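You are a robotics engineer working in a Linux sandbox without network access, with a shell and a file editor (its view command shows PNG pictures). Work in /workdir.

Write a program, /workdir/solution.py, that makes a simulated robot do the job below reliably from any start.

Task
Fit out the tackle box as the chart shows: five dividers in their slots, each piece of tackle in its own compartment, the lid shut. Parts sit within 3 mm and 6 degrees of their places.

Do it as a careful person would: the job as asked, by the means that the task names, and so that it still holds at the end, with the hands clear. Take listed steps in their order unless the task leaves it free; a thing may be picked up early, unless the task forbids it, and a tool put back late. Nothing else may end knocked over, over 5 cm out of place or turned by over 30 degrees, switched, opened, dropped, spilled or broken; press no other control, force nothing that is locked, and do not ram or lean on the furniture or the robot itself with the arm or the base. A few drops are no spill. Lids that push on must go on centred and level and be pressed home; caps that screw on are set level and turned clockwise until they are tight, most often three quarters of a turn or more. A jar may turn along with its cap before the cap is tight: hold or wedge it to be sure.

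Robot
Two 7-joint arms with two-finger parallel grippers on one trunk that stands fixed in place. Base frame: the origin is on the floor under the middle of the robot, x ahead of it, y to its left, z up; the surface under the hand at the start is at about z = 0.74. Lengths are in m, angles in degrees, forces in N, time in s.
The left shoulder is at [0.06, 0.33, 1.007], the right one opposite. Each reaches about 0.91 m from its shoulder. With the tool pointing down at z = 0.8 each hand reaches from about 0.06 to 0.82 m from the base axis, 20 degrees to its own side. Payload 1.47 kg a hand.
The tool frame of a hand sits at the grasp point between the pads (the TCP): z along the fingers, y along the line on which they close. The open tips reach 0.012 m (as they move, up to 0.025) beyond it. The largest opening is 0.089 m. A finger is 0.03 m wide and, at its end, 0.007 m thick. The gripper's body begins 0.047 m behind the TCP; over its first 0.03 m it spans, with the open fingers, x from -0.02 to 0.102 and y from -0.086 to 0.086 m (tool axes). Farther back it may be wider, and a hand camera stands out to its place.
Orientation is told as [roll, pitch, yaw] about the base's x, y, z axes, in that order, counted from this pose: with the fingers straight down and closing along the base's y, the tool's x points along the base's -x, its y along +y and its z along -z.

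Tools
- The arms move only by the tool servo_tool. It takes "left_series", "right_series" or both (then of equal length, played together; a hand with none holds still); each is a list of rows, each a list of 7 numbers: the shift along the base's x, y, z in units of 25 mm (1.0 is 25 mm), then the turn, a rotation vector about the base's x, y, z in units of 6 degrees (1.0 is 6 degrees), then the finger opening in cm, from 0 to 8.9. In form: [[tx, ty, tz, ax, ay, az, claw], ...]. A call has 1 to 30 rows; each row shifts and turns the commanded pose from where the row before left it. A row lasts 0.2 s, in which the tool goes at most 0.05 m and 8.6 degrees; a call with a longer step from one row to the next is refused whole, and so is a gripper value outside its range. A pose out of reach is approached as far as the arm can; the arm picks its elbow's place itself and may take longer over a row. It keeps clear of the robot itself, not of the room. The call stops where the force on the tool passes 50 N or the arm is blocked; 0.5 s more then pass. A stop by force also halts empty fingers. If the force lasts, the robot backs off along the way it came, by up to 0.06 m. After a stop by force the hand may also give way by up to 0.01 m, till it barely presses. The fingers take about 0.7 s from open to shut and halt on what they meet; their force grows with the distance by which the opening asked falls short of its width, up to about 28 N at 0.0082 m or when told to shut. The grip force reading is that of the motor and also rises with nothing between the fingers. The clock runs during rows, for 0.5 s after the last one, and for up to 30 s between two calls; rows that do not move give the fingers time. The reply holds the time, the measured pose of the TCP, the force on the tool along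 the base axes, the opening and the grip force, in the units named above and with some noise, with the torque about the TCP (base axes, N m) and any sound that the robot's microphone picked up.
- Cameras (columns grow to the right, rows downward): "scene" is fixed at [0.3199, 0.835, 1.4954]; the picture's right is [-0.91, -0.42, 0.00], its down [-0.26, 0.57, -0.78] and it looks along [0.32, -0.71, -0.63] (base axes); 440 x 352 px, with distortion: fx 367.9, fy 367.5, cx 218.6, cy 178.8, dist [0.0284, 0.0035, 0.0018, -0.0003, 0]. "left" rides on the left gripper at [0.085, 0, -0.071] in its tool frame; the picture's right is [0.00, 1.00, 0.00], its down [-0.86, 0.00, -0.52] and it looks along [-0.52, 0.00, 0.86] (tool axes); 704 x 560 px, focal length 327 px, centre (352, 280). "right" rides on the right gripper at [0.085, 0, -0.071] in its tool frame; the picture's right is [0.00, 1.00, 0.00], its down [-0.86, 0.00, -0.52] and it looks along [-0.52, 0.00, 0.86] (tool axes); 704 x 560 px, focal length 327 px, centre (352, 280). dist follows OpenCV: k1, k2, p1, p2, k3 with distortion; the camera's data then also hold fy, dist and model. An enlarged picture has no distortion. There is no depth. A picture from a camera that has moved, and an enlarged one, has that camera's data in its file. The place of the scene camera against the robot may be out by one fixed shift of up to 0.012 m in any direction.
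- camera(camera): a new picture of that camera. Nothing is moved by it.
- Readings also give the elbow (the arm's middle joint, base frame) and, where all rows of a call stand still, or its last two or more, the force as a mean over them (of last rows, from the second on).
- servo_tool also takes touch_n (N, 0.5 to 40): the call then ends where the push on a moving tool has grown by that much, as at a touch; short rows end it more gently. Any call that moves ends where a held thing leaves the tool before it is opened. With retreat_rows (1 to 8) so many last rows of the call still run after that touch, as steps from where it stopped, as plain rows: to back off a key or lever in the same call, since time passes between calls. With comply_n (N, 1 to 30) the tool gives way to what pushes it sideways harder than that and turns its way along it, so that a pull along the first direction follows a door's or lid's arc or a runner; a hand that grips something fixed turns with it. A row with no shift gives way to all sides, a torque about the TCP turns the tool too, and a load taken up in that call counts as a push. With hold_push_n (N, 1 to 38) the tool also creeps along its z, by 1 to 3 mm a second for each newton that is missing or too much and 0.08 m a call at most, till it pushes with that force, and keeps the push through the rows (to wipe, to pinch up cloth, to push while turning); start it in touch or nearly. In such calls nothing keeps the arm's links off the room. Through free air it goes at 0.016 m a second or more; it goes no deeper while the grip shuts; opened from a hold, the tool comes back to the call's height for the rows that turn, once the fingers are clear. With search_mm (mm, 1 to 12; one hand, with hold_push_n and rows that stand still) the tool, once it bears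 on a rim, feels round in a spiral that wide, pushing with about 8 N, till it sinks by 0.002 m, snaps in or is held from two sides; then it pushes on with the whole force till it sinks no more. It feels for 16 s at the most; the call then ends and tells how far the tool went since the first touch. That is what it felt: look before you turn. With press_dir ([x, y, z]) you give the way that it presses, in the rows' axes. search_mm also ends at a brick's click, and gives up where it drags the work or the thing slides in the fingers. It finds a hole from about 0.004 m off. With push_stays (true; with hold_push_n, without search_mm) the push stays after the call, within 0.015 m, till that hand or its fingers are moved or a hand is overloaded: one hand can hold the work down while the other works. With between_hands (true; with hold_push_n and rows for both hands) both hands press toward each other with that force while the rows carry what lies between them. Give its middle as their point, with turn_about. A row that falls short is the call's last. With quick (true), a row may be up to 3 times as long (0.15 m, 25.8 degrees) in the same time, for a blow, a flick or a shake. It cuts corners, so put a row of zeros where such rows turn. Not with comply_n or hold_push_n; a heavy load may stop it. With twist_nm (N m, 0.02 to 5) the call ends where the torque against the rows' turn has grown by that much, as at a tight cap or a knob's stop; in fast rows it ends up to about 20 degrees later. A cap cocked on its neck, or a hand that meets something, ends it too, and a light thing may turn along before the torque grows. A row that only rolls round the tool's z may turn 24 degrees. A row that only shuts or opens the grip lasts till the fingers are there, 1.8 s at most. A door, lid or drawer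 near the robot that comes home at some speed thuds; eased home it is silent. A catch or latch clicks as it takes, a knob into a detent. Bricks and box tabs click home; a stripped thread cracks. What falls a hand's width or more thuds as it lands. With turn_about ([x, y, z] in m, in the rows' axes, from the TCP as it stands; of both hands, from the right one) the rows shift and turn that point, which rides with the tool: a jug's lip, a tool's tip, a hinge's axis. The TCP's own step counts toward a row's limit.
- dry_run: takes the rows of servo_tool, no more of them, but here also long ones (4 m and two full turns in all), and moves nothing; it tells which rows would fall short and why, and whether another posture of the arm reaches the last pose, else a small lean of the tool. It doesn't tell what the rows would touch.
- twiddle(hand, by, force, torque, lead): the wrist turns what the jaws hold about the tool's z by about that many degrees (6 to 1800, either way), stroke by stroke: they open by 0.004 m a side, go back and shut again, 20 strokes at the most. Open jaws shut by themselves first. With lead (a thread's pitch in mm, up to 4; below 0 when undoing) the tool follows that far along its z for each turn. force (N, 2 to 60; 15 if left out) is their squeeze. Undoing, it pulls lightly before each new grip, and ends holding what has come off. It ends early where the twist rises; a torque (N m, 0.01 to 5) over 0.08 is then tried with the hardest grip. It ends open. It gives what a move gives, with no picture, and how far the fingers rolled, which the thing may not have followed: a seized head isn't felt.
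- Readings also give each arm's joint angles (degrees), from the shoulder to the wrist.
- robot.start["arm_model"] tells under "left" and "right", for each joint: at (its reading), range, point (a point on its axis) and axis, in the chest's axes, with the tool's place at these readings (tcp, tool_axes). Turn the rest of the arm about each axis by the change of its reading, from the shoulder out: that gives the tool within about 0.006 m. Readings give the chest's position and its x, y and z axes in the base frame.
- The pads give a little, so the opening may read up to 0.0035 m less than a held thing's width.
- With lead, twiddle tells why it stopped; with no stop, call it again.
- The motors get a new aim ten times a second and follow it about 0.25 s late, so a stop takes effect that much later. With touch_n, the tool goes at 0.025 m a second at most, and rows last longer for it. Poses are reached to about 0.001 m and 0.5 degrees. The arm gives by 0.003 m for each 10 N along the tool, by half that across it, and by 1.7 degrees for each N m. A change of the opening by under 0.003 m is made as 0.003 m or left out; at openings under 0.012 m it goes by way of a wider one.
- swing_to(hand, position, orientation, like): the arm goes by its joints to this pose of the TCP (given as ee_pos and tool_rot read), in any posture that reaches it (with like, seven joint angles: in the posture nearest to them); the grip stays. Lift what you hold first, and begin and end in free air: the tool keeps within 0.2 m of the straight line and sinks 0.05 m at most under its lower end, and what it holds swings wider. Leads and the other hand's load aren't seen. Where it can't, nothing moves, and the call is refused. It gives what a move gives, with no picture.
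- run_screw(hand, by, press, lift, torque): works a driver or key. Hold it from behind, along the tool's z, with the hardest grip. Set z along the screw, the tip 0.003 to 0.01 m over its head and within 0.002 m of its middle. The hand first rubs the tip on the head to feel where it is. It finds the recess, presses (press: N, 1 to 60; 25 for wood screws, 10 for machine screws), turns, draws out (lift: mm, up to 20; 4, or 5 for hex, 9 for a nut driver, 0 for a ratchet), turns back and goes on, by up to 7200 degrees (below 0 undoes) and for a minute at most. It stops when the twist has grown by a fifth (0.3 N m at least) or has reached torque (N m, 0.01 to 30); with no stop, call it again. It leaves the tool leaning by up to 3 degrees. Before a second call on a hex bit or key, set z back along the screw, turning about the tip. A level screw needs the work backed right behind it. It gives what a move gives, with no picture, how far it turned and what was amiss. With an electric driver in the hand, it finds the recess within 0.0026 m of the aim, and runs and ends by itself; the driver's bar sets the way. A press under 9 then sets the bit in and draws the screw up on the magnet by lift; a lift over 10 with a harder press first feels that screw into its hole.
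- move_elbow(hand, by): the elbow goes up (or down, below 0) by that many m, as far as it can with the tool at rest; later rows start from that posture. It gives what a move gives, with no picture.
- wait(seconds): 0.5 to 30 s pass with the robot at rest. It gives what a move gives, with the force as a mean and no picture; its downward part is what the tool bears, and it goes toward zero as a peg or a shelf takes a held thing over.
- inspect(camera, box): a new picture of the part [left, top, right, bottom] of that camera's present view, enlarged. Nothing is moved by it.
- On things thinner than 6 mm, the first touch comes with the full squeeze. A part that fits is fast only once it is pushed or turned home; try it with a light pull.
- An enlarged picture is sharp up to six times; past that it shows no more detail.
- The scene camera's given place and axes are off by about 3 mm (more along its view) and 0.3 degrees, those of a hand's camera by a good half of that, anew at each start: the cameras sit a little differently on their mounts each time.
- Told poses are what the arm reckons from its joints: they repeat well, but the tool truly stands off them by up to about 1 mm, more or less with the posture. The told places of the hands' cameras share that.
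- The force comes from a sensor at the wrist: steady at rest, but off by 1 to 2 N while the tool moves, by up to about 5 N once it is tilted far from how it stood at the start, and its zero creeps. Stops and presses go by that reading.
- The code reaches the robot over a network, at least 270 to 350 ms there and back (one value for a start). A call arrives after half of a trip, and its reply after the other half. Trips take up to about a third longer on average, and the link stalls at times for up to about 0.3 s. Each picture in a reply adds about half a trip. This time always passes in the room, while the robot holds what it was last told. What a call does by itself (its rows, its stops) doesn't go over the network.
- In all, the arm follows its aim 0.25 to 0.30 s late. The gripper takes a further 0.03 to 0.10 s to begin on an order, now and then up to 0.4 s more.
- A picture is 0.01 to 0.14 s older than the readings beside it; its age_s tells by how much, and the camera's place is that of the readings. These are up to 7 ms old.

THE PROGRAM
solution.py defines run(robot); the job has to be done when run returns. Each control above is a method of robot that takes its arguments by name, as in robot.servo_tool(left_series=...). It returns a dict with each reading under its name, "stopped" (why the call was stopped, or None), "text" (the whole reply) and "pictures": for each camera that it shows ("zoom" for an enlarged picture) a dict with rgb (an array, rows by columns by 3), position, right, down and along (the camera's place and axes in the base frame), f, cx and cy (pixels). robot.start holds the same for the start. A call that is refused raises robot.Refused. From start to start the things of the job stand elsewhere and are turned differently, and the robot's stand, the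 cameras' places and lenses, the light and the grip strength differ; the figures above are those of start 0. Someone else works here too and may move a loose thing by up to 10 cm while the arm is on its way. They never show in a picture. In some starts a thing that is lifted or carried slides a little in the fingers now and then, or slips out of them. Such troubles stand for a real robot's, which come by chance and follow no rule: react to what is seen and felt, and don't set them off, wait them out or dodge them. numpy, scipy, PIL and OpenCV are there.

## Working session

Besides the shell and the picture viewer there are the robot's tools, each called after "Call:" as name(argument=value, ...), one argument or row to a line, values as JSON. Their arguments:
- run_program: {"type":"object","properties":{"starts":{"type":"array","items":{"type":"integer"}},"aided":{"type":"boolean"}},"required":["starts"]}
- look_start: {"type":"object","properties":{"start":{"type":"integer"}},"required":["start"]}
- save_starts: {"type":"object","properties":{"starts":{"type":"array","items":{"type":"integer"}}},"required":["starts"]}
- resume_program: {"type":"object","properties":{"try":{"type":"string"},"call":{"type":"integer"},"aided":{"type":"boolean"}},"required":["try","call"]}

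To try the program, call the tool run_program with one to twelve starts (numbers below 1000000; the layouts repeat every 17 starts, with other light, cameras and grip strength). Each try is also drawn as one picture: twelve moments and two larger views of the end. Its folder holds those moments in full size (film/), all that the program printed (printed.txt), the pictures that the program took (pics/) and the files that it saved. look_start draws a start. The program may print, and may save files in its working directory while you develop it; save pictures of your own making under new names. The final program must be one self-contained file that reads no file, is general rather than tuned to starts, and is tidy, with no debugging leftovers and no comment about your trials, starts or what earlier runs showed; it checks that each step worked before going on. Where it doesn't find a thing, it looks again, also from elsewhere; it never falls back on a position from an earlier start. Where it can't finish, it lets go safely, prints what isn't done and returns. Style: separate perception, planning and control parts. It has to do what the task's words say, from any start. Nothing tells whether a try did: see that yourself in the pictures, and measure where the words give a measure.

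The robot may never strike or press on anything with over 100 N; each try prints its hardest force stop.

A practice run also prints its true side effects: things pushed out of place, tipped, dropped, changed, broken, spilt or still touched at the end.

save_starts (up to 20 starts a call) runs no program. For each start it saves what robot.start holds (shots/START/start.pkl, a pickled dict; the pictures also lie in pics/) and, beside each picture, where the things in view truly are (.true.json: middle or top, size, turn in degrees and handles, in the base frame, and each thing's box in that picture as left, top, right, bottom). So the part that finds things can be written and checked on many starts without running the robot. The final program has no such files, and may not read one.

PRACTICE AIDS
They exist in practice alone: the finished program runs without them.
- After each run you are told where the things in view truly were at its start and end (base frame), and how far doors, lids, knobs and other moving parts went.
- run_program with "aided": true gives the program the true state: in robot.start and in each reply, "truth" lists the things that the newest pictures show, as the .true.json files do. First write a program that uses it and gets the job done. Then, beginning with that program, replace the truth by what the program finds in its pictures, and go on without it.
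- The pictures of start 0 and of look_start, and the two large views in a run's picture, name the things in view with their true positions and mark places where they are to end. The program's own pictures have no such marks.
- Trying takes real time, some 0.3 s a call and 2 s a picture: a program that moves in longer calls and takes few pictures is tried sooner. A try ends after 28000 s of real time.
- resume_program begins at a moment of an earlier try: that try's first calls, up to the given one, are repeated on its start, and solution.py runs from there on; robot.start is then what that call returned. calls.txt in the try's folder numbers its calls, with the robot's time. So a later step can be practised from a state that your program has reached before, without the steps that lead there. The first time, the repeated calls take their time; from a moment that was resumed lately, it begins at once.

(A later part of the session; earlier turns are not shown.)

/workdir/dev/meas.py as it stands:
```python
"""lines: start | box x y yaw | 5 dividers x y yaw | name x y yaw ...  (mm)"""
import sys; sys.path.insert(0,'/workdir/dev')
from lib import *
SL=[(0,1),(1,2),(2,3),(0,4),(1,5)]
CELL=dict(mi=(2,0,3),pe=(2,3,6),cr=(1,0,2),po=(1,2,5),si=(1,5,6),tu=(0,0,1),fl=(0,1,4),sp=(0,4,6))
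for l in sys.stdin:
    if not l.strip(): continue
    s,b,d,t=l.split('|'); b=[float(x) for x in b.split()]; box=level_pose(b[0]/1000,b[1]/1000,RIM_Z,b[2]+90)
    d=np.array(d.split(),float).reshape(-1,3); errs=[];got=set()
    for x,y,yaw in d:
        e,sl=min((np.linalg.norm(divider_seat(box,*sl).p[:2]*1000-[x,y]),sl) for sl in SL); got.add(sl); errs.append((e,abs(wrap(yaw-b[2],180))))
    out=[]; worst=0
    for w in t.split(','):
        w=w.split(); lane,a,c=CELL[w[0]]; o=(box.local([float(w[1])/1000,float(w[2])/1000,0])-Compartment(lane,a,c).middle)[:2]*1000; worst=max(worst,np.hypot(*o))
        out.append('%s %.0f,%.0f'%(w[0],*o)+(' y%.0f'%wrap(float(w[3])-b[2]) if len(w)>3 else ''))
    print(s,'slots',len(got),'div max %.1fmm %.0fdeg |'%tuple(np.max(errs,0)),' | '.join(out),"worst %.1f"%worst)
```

Call:
run_program(
  starts=[446,447,448,449,450,451,452,453,454,455],
)

```text
start 446: the program ran to its end; ended at 975 s after 488 calls; force stops 0; side effects: none; picture: runs/058_start446/film.png
truly, at the start (base frame, m): tackle box middle [0.533, 0.057, 0.758], turned -84.0 degrees; yellow divider middle [0.515, 0.396, 0.767], turned -103.0 degrees; yellow divider middle [0.506, 0.357, 0.767], turned -103.0 degrees; yellow divider middle [0.497, 0.318, 0.767], turned -103.0 degrees; yellow divider middle [0.488, 0.279, 0.767], turned -103.0 degrees; yellow divider middle [0.479, 0.24, 0.767], turned -103.0 degrees; green minnow lure middle [0.459, -0.401, 0.748], turned 147.0 degrees; pink pencil lure middle [0.49, -0.185, 0.76], turned -90.0 degrees; orange crank lure middle [0.48, -0.304, 0.76], turned -90.0 degrees; red popper lure middle [0.381, -0.097, 0.748], turned -162.0 degrees; bell sinker middle [0.533, -0.305, 0.763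], turned -90.0 degrees; purple bead tub middle [0.585, -0.088, 0.753], turned -180.0 degrees; white float middle [0.589, -0.193, 0.76], turned -65.0 degrees; blue leader spool middle [0.663, -0.143, 0.748], turned -11.0 degrees; tackle box lid middle [0.667, 0.071, 0.847], turned to 125.0 degrees (shut 0.0, open 125.0); tackle board middle [0.515, -0.235, 0.75], turned -90.0 degrees
truly, at the end (base frame, m): tackle box middle [0.528, 0.054, 0.758], turned -84.0 degrees; yellow divider middle [0.467, 0.124, 0.759], turned -84.0 degrees; yellow divider middle [0.525, 0.092, 0.759], turned -84.0 degrees; yellow divider middle [0.582, 0.06, 0.759], turned 96.0 degrees; yellow divider middle [0.479, 0.011, 0.759], turned -84.0 degrees; yellow divider middle [0.536, -0.021, 0.759], turned -84.0 degrees; green minnow lure middle [0.577, 0.117, 0.752], turned -87.0 degrees; pink pencil lure middle [0.588, 0.002, 0.752], turned -84.0 degrees; orange crank lure middle [0.52, 0.13, 0.752], turned -84.0 degrees; red popper lure middle [0.53, 0.037, 0.752], turned -84.0 degrees; bell sinker middle [0.538, -0.041, 0.755], turned -167.0 degrees; purple bead tub middle [0.464, 0.143, 0.755], turned -4.0 degrees; white float middle [0.474, 0.068, 0.752], turned -84.0 degrees; blue leader spool middle [0.482, -0.027, 0.752], turned 174.0 degrees; divider board middle [0.499, 0.323, 0.75], turned -103.0 degrees; tackle board middle [0.515, -0.235, 0.75], turned -90.0 degrees
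truly, parts that move: tackle box lid turns from 0 (shut) to 125 (open) degrees: 125 at the start, -0 to 125 on the way, -0 at the end
The tackle box is fitted out and shut.

start 447: the program ran to its end; ended at 968 s after 527 calls; force stops 0; side effects: none; picture: runs/058_start447/film.png
truly, at the start (base frame, m): tackle box middle [0.492, 0.032, 0.758], turned -88.0 degrees; yellow divider middle [0.441, 0.376, 0.767], turned -65.0 degrees; yellow divider middle [0.457, 0.339, 0.767], turned -65.0 degrees; yellow divider middle [0.474, 0.303, 0.767], turned -65.0 degrees; yellow divider middle [0.49, 0.267, 0.767], turned -65.0 degrees; yellow divider middle [0.507, 0.23, 0.767], turned -65.0 degrees; green minnow lure middle [0.367, -0.247, 0.76], turned 93.0 degrees; pink pencil lure middle [0.44, -0.185, 0.76], turned -90.0 degrees; orange crank lure middle [0.43, -0.304, 0.76], turned -90.0 degrees; red popper lure middle [0.345, -0.351, 0.758], turned -6.0 degrees; bell sinker middle [0.483, -0.305, 0.763], turned -90.0 degrees; purple bead tub middle [0.516, -0.396, 0.751], turned 0.0 degrees; white float middle [0.554, -0.316, 0.76], turned 60.0 degrees; blue leader spool middle [0.353, -0.074, 0.748], turned -169.0 degrees; tackle board middle [0.465, -0.235, 0.75], turned -90.0 degrees; tackle box lid middle [0.627, 0.037, 0.847], turned to 125.0 degrees (shut 0.0, open 125.0)
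truly, at the end (base frame, m): tackle box middle [0.484, 0.032, 0.758], turned -90.0 degrees; yellow divider middle [0.43, 0.107, 0.759], turned -90.0 degrees; yellow divider middle [0.484, 0.07, 0.759], turned -90.0 degrees; yellow divider middle [0.538, 0.032, 0.759], turned 91.0 degrees; yellow divider middle [0.43, -0.006, 0.759], turned -90.0 degrees; yellow divider middle [0.484, -0.044, 0.759], turned -90.0 degrees; green minnow lure middle [0.538, 0.089, 0.752], turned -88.0 degrees; pink pencil lure middle [0.538, -0.024, 0.752], turned -89.0 degrees; orange crank lure middle [0.484, 0.107, 0.752], turned -89.0 degrees; red popper lure middle [0.484, 0.011, 0.752], turned -90.0 degrees; bell sinker middle [0.484, -0.064, 0.755], turned 172.0 degrees; purple bead tub middle [0.43, 0.126, 0.755], turned -84.0 degrees; white float middle [0.43, 0.051, 0.752], turned -89.0 degrees; blue leader spool middle [0.429, -0.044, 0.752], turned -4.0 degrees; divider board middle [0.473, 0.305, 0.75], turned -65.0 degrees; tackle board middle [0.465, -0.235, 0.75], turned -90.0 degrees
truly, parts that move: tackle box lid turns from 0 (shut) to 125 (open) degrees: 125 at the start, -0 to 125 on the way, -0 at the end
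The tackle box is fitted out and shut.

start 448: the program ran to its end; ended at 1154 s after 579 calls; force stops 0; side effects: none; picture: runs/058_start448/film.png
truly, at the start (base frame, m): tackle box middle [0.619, -0.033, 0.758], turned -103.0 degrees; yellow divider middle [0.615, 0.3, 0.767], turned -90.0 degrees; yellow divider middle [0.615, 0.26, 0.767], turned -90.0 degrees; yellow divider middle [0.615, 0.22, 0.767], turned -90.0 degrees; yellow divider middle [0.615, 0.18, 0.767], turned -90.0 degrees; yellow divider middle [0.615, 0.14, 0.767], turned -90.0 degrees; green minnow lure middle [0.466, -0.295, 0.748], turned 48.0 degrees; pink pencil lure middle [0.59, -0.285, 0.76], turned -90.0 degrees; orange crank lure middle [0.58, -0.404, 0.76], turned -90.0 degrees; red popper lure middle [0.787, -0.246, 0.748], turned 145.0 degrees; bell sinker middle [0.633, -0.405, 0.763], turned -90.0 degrees; purple bead tub middle [0.524, -0.481, 0.753], turned 10.0 degrees; white float middle [0.72, -0.282, 0.76], turned 90.0 degrees; blue leader spool middle [0.58, -0.484, 0.748], turned -54.0 degrees; divider board middle [0.615, 0.22, 0.75], turned -90.0 degrees; tackle box lid middle [0.75, -0.064, 0.847], turned to 125.0 degrees (shut 0.0, open 125.0)
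truly, at the end (base frame, m): tackle box middle [0.614, -0.031, 0.758], turned -102.0 degrees; yellow divider middle [0.577, 0.054, 0.759], turned -102.0 degrees; yellow divider middle [0.622, 0.006, 0.759], turned -102.0 degrees; yellow divider middle [0.667, -0.043, 0.759], turned 78.0 degrees; yellow divider middle [0.553, -0.056, 0.759], turned -102.0 degrees; yellow divider middle [0.597, -0.105, 0.759], turned -103.0 degrees; green minnow lure middle [0.68, 0.013, 0.752], turned -104.0 degrees; pink pencil lure middle [0.655, -0.099, 0.752], turned -104.0 degrees; orange crank lure middle [0.63, 0.043, 0.752], turned -103.0 degrees; red popper lure middle [0.61, -0.049, 0.752], turned -103.0 degrees; purple bead tub middle [0.581, 0.072, 0.755], turned -48.0 degrees; white float middle [0.565, -0.001, 0.752], turned -102.0 degrees; blue leader spool middle [0.544, -0.094, 0.752], turned -127.0 degrees; tackle board middle [0.615, -0.335, 0.75], turned -90.0 degrees; divider board middle [0.615, 0.221, 0.75], turned -90.0 degrees
truly, parts that move: tackle box lid turns from 0 (shut) to 125 (open) degrees: 125 at the start, -0 to 125 on the way, -0 at the end
Setback: the fingers missed the bead tub.
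The tackle box is fitted out and shut.

start 449: the program ran to its end; ended at 1070 s after 584 calls; force stops 0; side effects: none; picture: runs/058_start449/film.png
truly, at the start (base frame, m): tackle box middle [0.539, -0.085, 0.758], turned -88.0 degrees; yellow divider middle [0.56, 0.242, 0.767], turned -107.0 degrees; yellow divider middle [0.548, 0.203, 0.767], turned -107.0 degrees; yellow divider middle [0.536, 0.165, 0.767], turned -107.0 degrees; yellow divider middle [0.525, 0.127, 0.767], turned -107.0 degrees; yellow divider middle [0.513, 0.089, 0.767], turned -107.0 degrees; green minnow lure middle [0.408, -0.071, 0.748], turned 75.0 degrees; pink pencil lure middle [0.49, -0.335, 0.76], turned -90.0 degrees; orange crank lure middle [0.48, -0.454, 0.76], turned -90.0 degrees; red popper lure middle [0.697, -0.265, 0.748], turned 74.0 degrees; bell sinker middle [0.533, -0.455, 0.763], turned -90.0 degrees; purple bead tub middle [0.362, -0.337, 0.751], turned -42.0 degrees; white float middle [0.409, -0.254, 0.748], turned 4.0 degrees; blue leader spool middle [0.644, -0.415, 0.754], turned 34.0 degrees; divider board middle [0.536, 0.165, 0.75], turned -107.0 degrees; tackle box lid middle [0.673, -0.08, 0.847], turned to 125.0 degrees (shut 0.0, open 125.0)
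truly, at the end (base frame, m): tackle box middle [0.534, -0.085, 0.758], turned -88.0 degrees; yellow divider middle [0.477, -0.012, 0.759], turned -87.0 degrees; yellow divider middle [0.533, -0.047, 0.759], turned -88.0 degrees; yellow divider middle [0.588, -0.082, 0.759], turned 93.0 degrees; yellow divider middle [0.482, -0.125, 0.759], turned -88.0 degrees; yellow divider middle [0.538, -0.16, 0.759], turned 93.0 degrees; green minnow lure middle [0.585, -0.024, 0.752], turned -84.0 degrees; pink pencil lure middle [0.587, -0.139, 0.752], turned -88.0 degrees; orange crank lure middle [0.531, -0.009, 0.752], turned -87.0 degrees; red popper lure middle [0.535, -0.103, 0.752], turned -86.0 degrees; bell sinker middle [0.538, -0.18, 0.755], turned -97.0 degrees; purple bead tub middle [0.477, 0.008, 0.755], turned -69.0 degrees; white float middle [0.479, -0.067, 0.752], turned -87.0 degrees; blue leader spool middle [0.484, -0.163, 0.752], turned 50.0 degrees; tackle board middle [0.515, -0.385, 0.75], turned -90.0 degrees; divider board middle [0.536, 0.165, 0.75], turned -107.0 degrees
truly, parts that move: tackle box lid turns from 0 (shut) to 125 (open) degrees: 125 at the start, -0 to 125 on the way, -0 at the end
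Setback: the pencil slipped out.
The tackle box is fitted out and shut.

start 450: the program ran to its end; ended at 998 s after 534 calls; force stops 0; side effects: none; picture: runs/058_start450/film.png
truly, at the start (base frame, m): tackle box middle [0.623, -0.016, 0.758], turned -89.0 degrees; yellow divider middle [0.603, 0.299, 0.767], turned -91.0 degrees; yellow divider middle [0.603, 0.259, 0.767], turned -91.0 degrees; yellow divider middle [0.603, 0.219, 0.767], turned -91.0 degrees; yellow divider middle [0.602, 0.179, 0.767], turned -91.0 degrees; yellow divider middle [0.602, 0.139, 0.767], turned -91.0 degrees; green minnow lure middle [0.513, -0.265, 0.76], turned -79.0 degrees; pink pencil lure middle [0.59, -0.285, 0.76], turned -90.0 degrees; orange crank lure middle [0.58, -0.404, 0.76], turned -90.0 degrees; red popper lure middle [0.479, -0.083, 0.748], turned 19.0 degrees; bell sinker middle [0.633, -0.405, 0.763], turned -90.0 degrees; purple bead tub middle [0.463, -0.46, 0.751], turned 123.0 degrees; white float middle [0.697, -0.477, 0.748], turned -146.0 degrees; blue leader spool middle [0.764, -0.367, 0.748], turned 70.0 degrees; tackle board middle [0.615, -0.335, 0.75], turned -90.0 degrees; divider board middle [0.603, 0.219, 0.75], turned -91.0 degrees
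truly, at the end (base frame, m): tackle box middle [0.617, -0.014, 0.758], turned -90.0 degrees; yellow divider middle [0.563, 0.06, 0.759], turned -90.0 degrees; yellow divider middle [0.617, 0.023, 0.759], turned -90.0 degrees; yellow divider middle [0.671, -0.014, 0.759], turned 91.0 degrees; yellow divider middle [0.564, -0.052, 0.759], turned -90.0 degrees; yellow divider middle [0.618, -0.09, 0.759], turned -90.0 degrees; green minnow lure middle [0.672, 0.042, 0.752], turned -91.0 degrees; pink pencil lure middle [0.672, -0.07, 0.752], turned -89.0 degrees; orange crank lure middle [0.616, 0.062, 0.752], turned -91.0 degrees; red popper lure middle [0.617, -0.035, 0.752], turned -89.0 degrees; bell sinker middle [0.618, -0.11, 0.755], turned 156.0 degrees; purple bead tub middle [0.562, 0.081, 0.755], turned 81.0 degrees; white float middle [0.563, 0.005, 0.752], turned -89.0 degrees; blue leader spool middle [0.565, -0.09, 0.752], turned 85.0 degrees; tackle board middle [0.615, -0.335, 0.75], turned -90.0 degrees; divider board middle [0.603, 0.219, 0.75], turned -91.0 degrees
truly, parts that move: tackle box lid turns from 0 (shut) to 125 (open) degrees: 125 at the start, -0 to 125 on the way, -0 at the end
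Setback: the crank slipped out.
Setback: the popper slipped out.
Setback: the sinker slipped out.
The tackle box is fitted out and shut.

start 451: the program ran to its end; ended at 848 s after 475 calls; force stops 0; side effects: none; picture: runs/058_start451/film.png
truly, at the start (base frame, m): tackle box middle [0.645, -0.085, 0.758], turned -101.0 degrees; yellow divider middle [0.615, 0.25, 0.767], turned -90.0 degrees; yellow divider middle [0.615, 0.21, 0.767], turned -90.0 degrees; yellow divider middle [0.615, 0.17, 0.767], turned -90.0 degrees; yellow divider middle [0.615, 0.13, 0.767], turned -90.0 degrees; yellow divider middle [0.615, 0.09, 0.767], turned -90.0 degrees; green minnow lure middle [0.458, -0.174, 0.748], turned -73.0 degrees; pink pencil lure middle [0.621, -0.336, 0.76], turned -97.0 degrees; orange crank lure middle [0.597, -0.453, 0.76], turned -97.0 degrees; red popper lure middle [0.733, -0.396, 0.76], turned 159.0 degrees; bell sinker middle [0.65, -0.46, 0.763], turned -97.0 degrees; purple bead tub middle [0.456, -0.518, 0.751], turned 144.0 degrees; white float middle [0.503, -0.426, 0.751], turned -175.0 degrees; blue leader spool middle [0.465, -0.267, 0.748], turned -164.0 degrees; divider board middle [0.615, 0.17, 0.75], turned -90.0 degrees; tackle board middle [0.64, -0.389, 0.75], turned -97.0 degrees
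truly, at the end (base frame, m): tackle box middle [0.643, -0.088, 0.758], turned -101.0 degrees; yellow divider middle [0.604, -0.004, 0.759], turned -100.0 degrees; yellow divider middle [0.65, -0.051, 0.759], turned -100.0 degrees; yellow divider middle [0.696, -0.097, 0.759], turned -101.0 degrees; yellow divider middle [0.583, -0.115, 0.759], turned -101.0 degrees; yellow divider middle [0.629, -0.162, 0.759], turned -101.0 degrees; green minnow lure middle [0.706, -0.042, 0.752], turned -102.0 degrees; pink pencil lure middle [0.686, -0.153, 0.752], turned -101.0 degrees; orange crank lure middle [0.657, -0.013, 0.752], turned -102.0 degrees; red popper lure middle [0.639, -0.106, 0.752], turned -102.0 degrees; bell sinker middle [0.625, -0.181, 0.755], turned -122.0 degrees; purple bead tub middle [0.608, 0.016, 0.755], turned 89.0 degrees; white float middle [0.593, -0.059, 0.752], turned -100.0 degrees; blue leader spool middle [0.575, -0.152, 0.752], turned -145.0 degrees; tackle board middle [0.64, -0.389, 0.75], turned -97.0 degrees
truly, parts that move: tackle box lid turns from 0 (shut) to 125 (open) degrees: 125 at the start, -0 to 125 on the way, -0 at the end
The tackle box is fitted out and shut.

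start 452: the program ran to its end; ended at 985 s after 511 calls; force stops 0; side effects: none; picture: runs/058_start452/film.png
truly, at the start (base frame, m): tackle box middle [0.481, -0.006, 0.758], turned -93.0 degrees; yellow divider middle [0.467, 0.344, 0.767], turned -96.0 degrees; yellow divider middle [0.463, 0.304, 0.767], turned -96.0 degrees; yellow divider middle [0.459, 0.264, 0.767], turned -96.0 degrees; yellow divider middle [0.455, 0.225, 0.767], turned -96.0 degrees; yellow divider middle [0.451, 0.185, 0.767], turned -96.0 degrees; green minnow lure middle [0.293, -0.26, 0.748], turned 103.0 degrees; pink pencil lure middle [0.44, -0.235, 0.76], turned -90.0 degrees; orange crank lure middle [0.43, -0.354, 0.76], turned -90.0 degrees; red popper lure middle [0.438, -0.441, 0.748], turned -60.0 degrees; bell sinker middle [0.483, -0.355, 0.763], turned -90.0 degrees; purple bead tub middle [0.592, -0.297, 0.751], turned -78.0 degrees; white float middle [0.615, -0.413, 0.748], turned 64.0 degrees; blue leader spool middle [0.598, -0.178, 0.748], turned 120.0 degrees; tackle box lid middle [0.615, -0.014, 0.847], turned to 125.0 degrees (shut 0.0, open 125.0); tackle board middle [0.465, -0.285, 0.75], turned -90.0 degrees
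truly, at the end (base frame, m): tackle box middle [0.474, -0.006, 0.758], turned -92.0 degrees; yellow divider middle [0.423, 0.072, 0.759], turned -92.0 degrees; yellow divider middle [0.476, 0.032, 0.759], turned -92.0 degrees; yellow divider middle [0.528, -0.007, 0.759], turned 88.0 degrees; yellow divider middle [0.419, -0.041, 0.759], turned -92.0 degrees; yellow divider middle [0.471, -0.081, 0.759], turned -92.0 degrees; green minnow lure middle [0.532, 0.05, 0.752], turned -94.0 degrees; pink pencil lure middle [0.525, -0.066, 0.752], turned -93.0 degrees; orange crank lure middle [0.477, 0.071, 0.752], turned -93.0 degrees; red popper lure middle [0.473, -0.023, 0.752], turned -91.0 degrees; bell sinker middle [0.471, -0.1, 0.755], turned -174.0 degrees; purple bead tub middle [0.424, 0.092, 0.755], turned -110.0 degrees; white float middle [0.421, 0.015, 0.752], turned -92.0 degrees; blue leader spool middle [0.417, -0.079, 0.752], turned 73.0 degrees; tackle board middle [0.465, -0.285, 0.75], turned -90.0 degrees; divider board middle [0.459, 0.262, 0.75], turned -95.0 degrees
truly, parts that move: tackle box lid turns from 0 (shut) to 125 (open) degrees: 125 at the start, -0 to 125 on the way, -0 at the end
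Setback: the crank slipped out.
The tackle box is fitted out and shut.

start 453: the program ran to its end; ended at 958 s after 498 calls; force stops 0; side effects: none; picture: runs/058_start453/film.png
truly, at the start (base frame, m): tackle box middle [0.638, -0.003, 0.758], turned -93.0 degrees; yellow divider middle [0.605, 0.333, 0.767], turned -91.0 degrees; yellow divider middle [0.604, 0.293, 0.767], turned -91.0 degrees; yellow divider middle [0.604, 0.253, 0.767], turned -91.0 degrees; yellow divider middle [0.603, 0.213, 0.767], turned -91.0 degrees; yellow divider middle [0.602, 0.173, 0.767], turned -91.0 degrees; green minnow lure middle [0.463, -0.209, 0.748], turned 131.0 degrees; pink pencil lure middle [0.614, -0.234, 0.76], turned -96.0 degrees; orange crank lure middle [0.591, -0.351, 0.76], turned -96.0 degrees; red popper lure middle [0.763, -0.297, 0.748], turned -96.0 degrees; bell sinker middle [0.644, -0.358, 0.763], turned -96.0 degrees; purple bead tub middle [0.448, -0.291, 0.751], turned -151.0 degrees; white float middle [0.486, -0.133, 0.748], turned 177.0 degrees; blue leader spool middle [0.736, -0.415, 0.758], turned 115.0 degrees; tackle board middle [0.633, -0.286, 0.75], turned -96.0 degrees; divider board middle [0.604, 0.253, 0.75], turned -91.0 degrees
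truly, at the end (base frame, m): tackle box middle [0.632, -0.005, 0.758], turned -94.0 degrees; yellow divider middle [0.583, 0.073, 0.759], turned -94.0 degrees; yellow divider middle [0.635, 0.032, 0.759], turned -94.0 degrees; yellow divider middle [0.686, -0.009, 0.759], turned 86.0 degrees; yellow divider middle [0.576, -0.04, 0.759], turned -94.0 degrees; yellow divider middle [0.628, -0.081, 0.759], turned 86.0 degrees; green minnow lure middle [0.69, 0.05, 0.752], turned -92.0 degrees; pink pencil lure middle [0.682, -0.066, 0.752], turned -94.0 degrees; orange crank lure middle [0.638, 0.07, 0.752], turned -94.0 degrees; red popper lure middle [0.629, -0.026, 0.752], turned -93.0 degrees; bell sinker middle [0.626, -0.1, 0.755], turned 166.0 degrees; purple bead tub middle [0.583, 0.093, 0.755], turned -171.0 degrees; white float middle [0.579, 0.017, 0.752], turned -94.0 degrees; blue leader spool middle [0.573, -0.078, 0.752], turned -59.0 degrees; divider board middle [0.604, 0.251, 0.75], turned -91.0 degrees; tackle board middle [0.632, -0.286, 0.75], turned -96.0 degrees
truly, parts that move: tackle box lid turns from 0 (shut) to 125 (open) degrees: 125 at the start, -0 to 125 on the way, -0 at the end
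Setback: the fingers missed the popper.
The tackle box is fitted out and shut.

start 454: the program ran to its end; ended at 1151 s after 592 calls; force stops 0; side effects: none; picture: runs/058_start454/film.png
truly, at the start (base frame, m): tackle box middle [0.57, 0.017, 0.758], turned -93.0 degrees; yellow divider middle [0.566, 0.338, 0.767], turned -92.0 degrees; yellow divider middle [0.564, 0.298, 0.767], turned -92.0 degrees; yellow divider middle [0.563, 0.258, 0.767], turned -92.0 degrees; yellow divider middle [0.561, 0.218, 0.767], turned -92.0 degrees; yellow divider middle [0.56, 0.178, 0.767], turned -92.0 degrees; green minnow lure middle [0.723, -0.165, 0.748], turned -32.0 degrees; pink pencil lure middle [0.54, -0.235, 0.76], turned -90.0 degrees; orange crank lure middle [0.53, -0.354, 0.76], turned -90.0 degrees; red popper lure middle [0.709, -0.313, 0.748], turned 81.0 degrees; bell sinker middle [0.583, -0.355, 0.763], turned -90.0 degrees; purple bead tub middle [0.411, -0.241, 0.751], turned 105.0 degrees; white float middle [0.434, -0.383, 0.751], turned -175.0 degrees; blue leader spool middle [0.624, -0.426, 0.748], turned 40.0 degrees; tackle board middle [0.565, -0.285, 0.75], turned -90.0 degrees; tackle box lid middle [0.705, 0.01, 0.847], turned to 125.0 degrees (shut 0.0, open 125.0)
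truly, at the end (base frame, m): tackle box middle [0.564, 0.013, 0.758], turned -93.0 degrees; yellow divider middle [0.513, 0.091, 0.759], turned -93.0 degrees; yellow divider middle [0.566, 0.051, 0.759], turned -92.0 degrees; yellow divider middle [0.618, 0.011, 0.759], turned 87.0 degrees; yellow divider middle [0.509, -0.022, 0.759], turned -93.0 degrees; yellow divider middle [0.561, -0.062, 0.759], turned -92.0 degrees; green minnow lure middle [0.621, 0.068, 0.752], turned -94.0 degrees; pink pencil lure middle [0.616, -0.046, 0.752], turned -92.0 degrees; orange crank lure middle [0.567, 0.091, 0.752], turned -96.0 degrees; red popper lure middle [0.562, -0.005, 0.752], turned -92.0 degrees; purple bead tub middle [0.515, 0.111, 0.755], turned -22.0 degrees; white float middle [0.51, 0.035, 0.752], turned -94.0 degrees; blue leader spool middle [0.507, -0.061, 0.752], turned 142.0 degrees; tackle board middle [0.565, -0.285, 0.75], turned -90.0 degrees; divider board middle [0.563, 0.247, 0.75], turned -92.0 degrees
truly, parts that move: tackle box lid turns from 0 (shut) to 125 (open) degrees: 125 at the start, -0 to 125 on the way, -0 at the end
Setback: the divider slipped out.
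Setback: the divider slipped out.
Setback: the divider slipped out.
Setback: the sinker slipped out.
The tackle box is fitted out and shut.

start 455: the program ran to its end; ended at 1002 s after 541 calls; force stops 0; side effects: none; picture: runs/058_start455/film.png
truly, at the start (base frame, m): tackle box middle [0.635, 0.07, 0.758], turned -99.0 degrees; yellow divider middle [0.624, 0.396, 0.767], turned -89.0 degrees; yellow divider middle [0.624, 0.356, 0.767], turned -89.0 degrees; yellow divider middle [0.625, 0.316, 0.767], turned -89.0 degrees; yellow divider middle [0.625, 0.276, 0.767], turned -89.0 degrees; yellow divider middle [0.625, 0.236, 0.767], turned -89.0 degrees; green minnow lure middle [0.473, -0.232, 0.748], turned -120.0 degrees; pink pencil lure middle [0.588, -0.162, 0.76], turned -89.0 degrees; orange crank lure middle [0.579, -0.281, 0.76], turned -89.0 degrees; red popper lure middle [0.456, -0.044, 0.748], turned 119.0 degrees; bell sinker middle [0.632, -0.281, 0.763], turned -89.0 degrees; purple bead tub middle [0.702, -0.224, 0.763], turned -108.0 degrees; white float middle [0.709, -0.352, 0.748], turned -145.0 degrees; blue leader spool middle [0.518, -0.333, 0.758], turned 172.0 degrees; tackle board middle [0.614, -0.212, 0.75], turned -89.0 degrees; divider board middle [0.625, 0.316, 0.75], turned -89.0 degrees
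truly, at the end (base frame, m): tackle box middle [0.631, 0.069, 0.758], turned -97.0 degrees; yellow divider middle [0.586, 0.15, 0.759], turned -97.0 degrees; yellow divider middle [0.636, 0.106, 0.759], turned -96.0 degrees; yellow divider middle [0.685, 0.062, 0.759], turned 83.0 degrees; yellow divider middle [0.573, 0.037, 0.759], turned -97.0 degrees; yellow divider middle [0.622, -0.006, 0.759], turned -97.0 degrees; green minnow lure middle [0.691, 0.119, 0.752], turned -96.0 degrees; pink pencil lure middle [0.677, 0.004, 0.752], turned -98.0 degrees; orange crank lure middle [0.64, 0.144, 0.752], turned -98.0 degrees; red popper lure middle [0.629, 0.05, 0.752], turned -96.0 degrees; bell sinker middle [0.619, -0.026, 0.755], turned 110.0 degrees; purple bead tub middle [0.589, 0.169, 0.755], turned -49.0 degrees; white float middle [0.579, 0.095, 0.752], turned -96.0 degrees; blue leader spool middle [0.567, -0.001, 0.752], turned -159.0 degrees; divider board middle [0.625, 0.311, 0.75], turned -89.0 degrees; tackle board middle [0.614, -0.212, 0.75], turned -89.0 degrees
truly, parts that move: tackle box lid turns from 0 (shut) to 125 (open) degrees: 125 at the start, -0 to 125 on the way, -0 at the end
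Setback: the leader spool slipped out.
The tackle box is fitted out and shut.
```

```bash
cd /workdir; cat > dev/r058.txt <<'EOF'
446|528 54 -84|467 124 -84 525 92 -84 582 60 96 479 11 -84 536 -21 -84|mi 577 117 -87,pe 588 2 -84,cr 520 130 -84,po 530 37 -84,si 538 -41,tu 464 143,fl 474 68 -84,sp 482 -27
447|484 32 -90|430 107 -90 484 70 -90 538 32 91 430 -6 -90 484 -44 -90|mi 538 89 -88,pe 538 -24 -89,cr 484 107 -89,po 484 11 -90,si 484 -64,tu 430 126,fl 430 51 -89,sp 429 -44
448|614 -31 -102|577 54 -102 622 6 -102 667 -43 78 553 -56 -102 597 -105 -103|mi 680 13 -104,pe 655 -99 -104,cr 630 43 -103,po 610 -49 -103,tu 581 72,fl 565 -1 -102,sp 544 -94
449|534 -85 -88|477 -12 -87 533 -47 -88 588 -82 93 482 -125 -88 538 -160 93|mi 585 -24 -84,pe 587 -139 -88,cr 531 -9 -87,po 535 -103 -86,si 538 -180,tu 477 8,fl 479 -67 -87,sp 484 -163
450|617 -14 -90|563 60 -90 617 23 -90 671 -14 91 564 -52 -90 618 -90 -90|mi 672 42 -91,pe 672 -70 -89,cr 616 62 -91,po 617 -35 -89,si 618 -110,tu 562 81,fl 563 5 -89,sp 565 -90
451|643 -88 -101|604 -4 -100 650 -51 -100 696 -97 -101 583 -115 -101 629 -162 -101|mi 706 -42 -102,pe 686 -153 -101,cr 657 -13 -102,po 639 -106 -102,si 625 -181,tu 608 16,fl 593 -59 -100,sp 575 -152
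452|474 -6 -92|423 72 -92 476 32 -92 528 -7 88 419 -41 -92 471 -81 -92|mi 532 50 -94,pe 525 -66 -93,cr 477 71 -93,po 473 -23 -91,si 471 -100,tu 424 92,fl 421 15 -92,sp 417 -79
453|632 -5 -94|583 73 -94 635 32 -94 686 -9 86 576 -40 -94 628 -81 86|mi 690 50 -92,pe 682 -66 -94,cr 638 70 -94,po 629 -26 -93,si 626 -100,tu 583 93,fl 579 17 -94,sp 573 -78
454|564 13 -93|513 91 -93 566 51 -92 618 11 87 509 -22 -93 561 -62 -92|mi 621 68 -94,pe 616 -46 -92,cr 567 91 -96,po 562 -5 -92,tu 515 111,fl 510 35 -94,sp 507 -61
455|631 69 -97|586 150 -97 636 106 -96 685 62 83 573 37 -97 622 -6 -97|mi 691 119 -96,pe 677 4 -98,cr 640 144 -98,po 629 50 -96,si 619 -26,tu 589 169,fl 579 95 -96,sp 567 -1
EOF
cat dev/meas2.py; python3 dev/meas2.py < dev/r058.txt; cmp solution.py dev/final_c.py && echo same; cat dev/t_end2.py; ls; ls -d */058* 2>/dev/null
```

```text
"""as meas.py, but the box pose is fitted to its own and the dividers' rounded places"""
import sys; sys.path.insert(0,'/workdir/dev')
from lib import *
SL=[(0,1),(1,2),(2,3),(0,4),(1,5)]
CELL=dict(mi=(2,0,3),pe=(2,3,6),cr=(1,0,2),po=(1,2,5),si=(1,5,6),tu=(0,0,1),fl=(0,1,4),sp=(0,4,6))
def refine(b,d):
    box=level_pose(b[0]/1000,b[1]/1000,RIM_Z,b[2]+90)
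    sl=[min(SL,key=lambda sl:np.linalg.norm(divider_seat(box,*sl).p[:2]*1000-q[:2])) for q in d]
    def f(v):
        B=level_pose(v[0]/1000,v[1]/1000,RIM_Z,v[2]+90)
        return np.concatenate([(v-b)/0.29]+[(divider_seat(B,*s).p[:2]*1000-q[:2])/0.45 for s,q in zip(sl,d)])
    v=least_squares(f,np.array(b,float),bounds=(np.array(b)-.5,np.array(b)+.5)).x
    return level_pose(v[0]/1000,v[1]/1000,RIM_Z,v[2]+90),sl
if __name__=='__main__':
  A={}
  for l in sys.stdin:
    if not l.strip(): continue
    s,b,d,t=l.split('|'); b=[float(x) for x in b.split()]; d=np.array(d.split(),float).reshape(-1,3)
    box,sl=refine(b,d); by=box.yaw-90
    errs=[(np.linalg.norm(divider_seat(box,*k).p[:2]*1000-q[:2]),abs(wrap(q[2]-by,180))) for k,q in zip(sl,d)]
    out=[]; worst=0
    for w in t.split(','):
        w=w.split(); o=(box.local([float(w[1])/1000,float(w[2])/1000,0])-Compartment(*CELL[w[0]]).middle)[:2]*1000; worst=max(worst,np.hypot(*o))
        A.setdefault(w[0],[]).append(o)
        out.append('%s %.1f,%.1f'%(w[0],*o)+(' y%.0f'%wrap(float(w[3])-by) if len(w)>3 else ''))
    print(s,len(set(sl)),'div %.1f %.0f|'%tuple(np.max(errs,0)),'|'.join(out),"WORST %.1f"%worst)
  for k,v in A.items(): print(k,np.mean(v,0).round(1),np.std(v,0).round(1))
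446 5 div 0.6 0| mi 0.8,0.2 y-3|pe -0.0,-0.8 y0|cr -0.5,0.2 y0|po -0.1,1.5 y0|si -0.2,-0.8|tu -0.9,0.0|fl 1.3,0.5 y0|sp -0.5,0.1 WORST 1.6
447 5 div 0.5 1| mi 0.1,-0.2 y2|pe -0.1,1.3 y1|cr 0.1,-1.0 y1|po -0.0,-2.0 y-0|si -0.1,-1.0|tu 0.1,-0.7|fl 0.0,0.3 y1|sp -1.1,0.3 WORST 2.0
448 5 div 0.8 1| mi 1.2,-0.0 y-2|pe 0.8,-0.3 y-2|cr -0.1,-0.3 y-1|po 0.1,0.5 y-1|tu -0.2,-1.3|fl -0.1,0.1 y0|sp -0.7,-0.3 WORST 1.3
449 5 div 0.5 1| mi -0.7,1.3 y4|pe -3.7,0.8 y-0|cr 0.0,-0.2 y1|po -0.1,0.6 y2|si -0.4,-0.3|tu 0.8,0.3|fl -0.4,1.4 y1|sp 0.4,0.2 WORST 3.8
450 5 div 0.7 1| mi 1.1,-1.2 y-1|pe 0.4,1.3 y1|cr -0.8,0.3 y-1|po -0.4,-1.8 y1|si 0.2,-0.7|tu -0.7,0.8|fl -0.2,0.9 y1|sp 1.3,0.8 WORST 1.8
451 5 div 0.9 1| mi -0.6,-0.5 y-1|pe 0.3,1.2 y-0|cr -0.1,0.1 y-1|po -0.6,0.3 y-1|si -0.5,0.1|tu 0.4,0.7|fl -0.5,0.3 y1|sp -1.0,0.5 WORST 1.2
452 5 div 0.6 0| mi 1.7,0.5 y-2|pe -0.9,-1.2 y-1|cr -0.0,0.6 y-1|po -0.5,1.4 y1|si 0.4,0.5|tu 0.2,0.7|fl 0.1,-0.2 y0|sp -0.3,0.6 WORST 1.8
453 5 div 0.6 0| mi 0.1,1.7 y2|pe -0.5,-0.0 y-0|cr 1.0,-0.4 y-0|po -2.0,-1.9 y1|si -0.3,0.2|tu -1.4,0.2|fl -0.6,0.2 y-0|sp -0.6,-0.1 WORST 2.7
454 5 div 0.5 1| mi 0.4,-0.0 y-1|pe 0.4,0.4 y1|cr -0.6,1.7 y-3|po -1.3,0.5 y1|tu 0.6,0.6|fl -1.0,0.5 y-1|sp 0.2,-0.6 WORST 1.8
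455 5 div 0.7 1| mi -0.5,-0.2 y1|pe -0.7,-1.5 y-1|cr -0.1,-0.2 y-1|po 0.1,0.0 y1|si -0.8,-0.5|tu 0.3,-0.3|fl -0.8,1.1 y1|sp -1.4,-0.7 WORST 1.7
mi [0.4 0.2] [0.8 0.8]
pe [-0.4  0.1] [1.2 1. ]
cr [-0.1  0.1] [0.5 0.7]
po [-0.5 -0.1] [0.6 1.3]
si [-0.2 -0.3] [0.3 0.5]
tu [-0.1  0.1] [0.7 0.7]
fl [-0.2  0.5] [0.6 0.5]
sp [-0.4  0.1] [0.7 0.5]
same
from t_end import *
tiles=[]
for l in open(sys.argv[1]):
    s,b,*_=l.split('|'); b=[float(x) for x in b.split()]; box=level_pose(b[0]/1000,b[1]/1000,RIM_Z,b[2]+90)
    run=glob.glob('runs/%s_start%s'%(sys.argv[2],s))[0].split('/')[1]
    c=Compartment(*CELLS[SINKER]); vs=close_views(run,box,12)
    def ob(vb):
        d=vb[1].local(vb[0].camera.p)-c.middle; return abs(d[1])/d[2]+0.5*abs(d[0])/d[2]+(5 if not vb[0].faces(vb[1].apply(c.middle),0) else 0)
    v,bb=min(vs,key=ob)
    im=rect(v,bb,SINKER,FLOOR_Z+0.008,5,(0.03,0.03)); cv2.putText(im,s+' '+v.name,(3,15),0,0.5,(255,255,255),1); tiles.append(im[:300,:300])
while len(tiles)%4: tiles.append(tiles[0]*0)
cv2.imwrite('/tmp/v2.png',np.vstack([np.hstack(tiles[i:i+4]) for i in range(0,len(tiles),4)]))
dev
log.txt
pics
runs
shots
solution.py
src
src_b
src_old1
start0
runs/058_start446
runs/058_start447
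runs/058_start448
runs/058_start449
runs/058_start450
runs/058_start451
runs/058_start452
runs/058_start453
runs/058_start454
runs/058_start455
```

```bash
cd /workdir; python3 dev/t_end2.py dev/r058.txt 058; cat runs/058_start449/printed.txt | cut -c1-220; ls runs/058_start449 runs/058_start449/pics | head -40
```

```text
Setback: the pencil slipped out.
The tackle box is fitted out and shut.
runs/058_start449:
calls.txt
film
film.png
pics
printed.txt
solution.py

runs/058_start449/pics:
000_left.json
000_left.png
000_right.json
000_right.png
000_scene.json
000_scene.png
002_left.json
002_left.png
005_right.json
005_right.png
007_left.json
007_left.png
010_left.json
010_left.png
012_left.json
012_left.png
015_left.json
015_left.png
018_left.json
018_left.png
020_left.json
020_left.png
023_left.json
023_left.png
025_left.json
025_left.png
028_left.json
028_left.png
030_left.json
030_left.png
034_right.json
```

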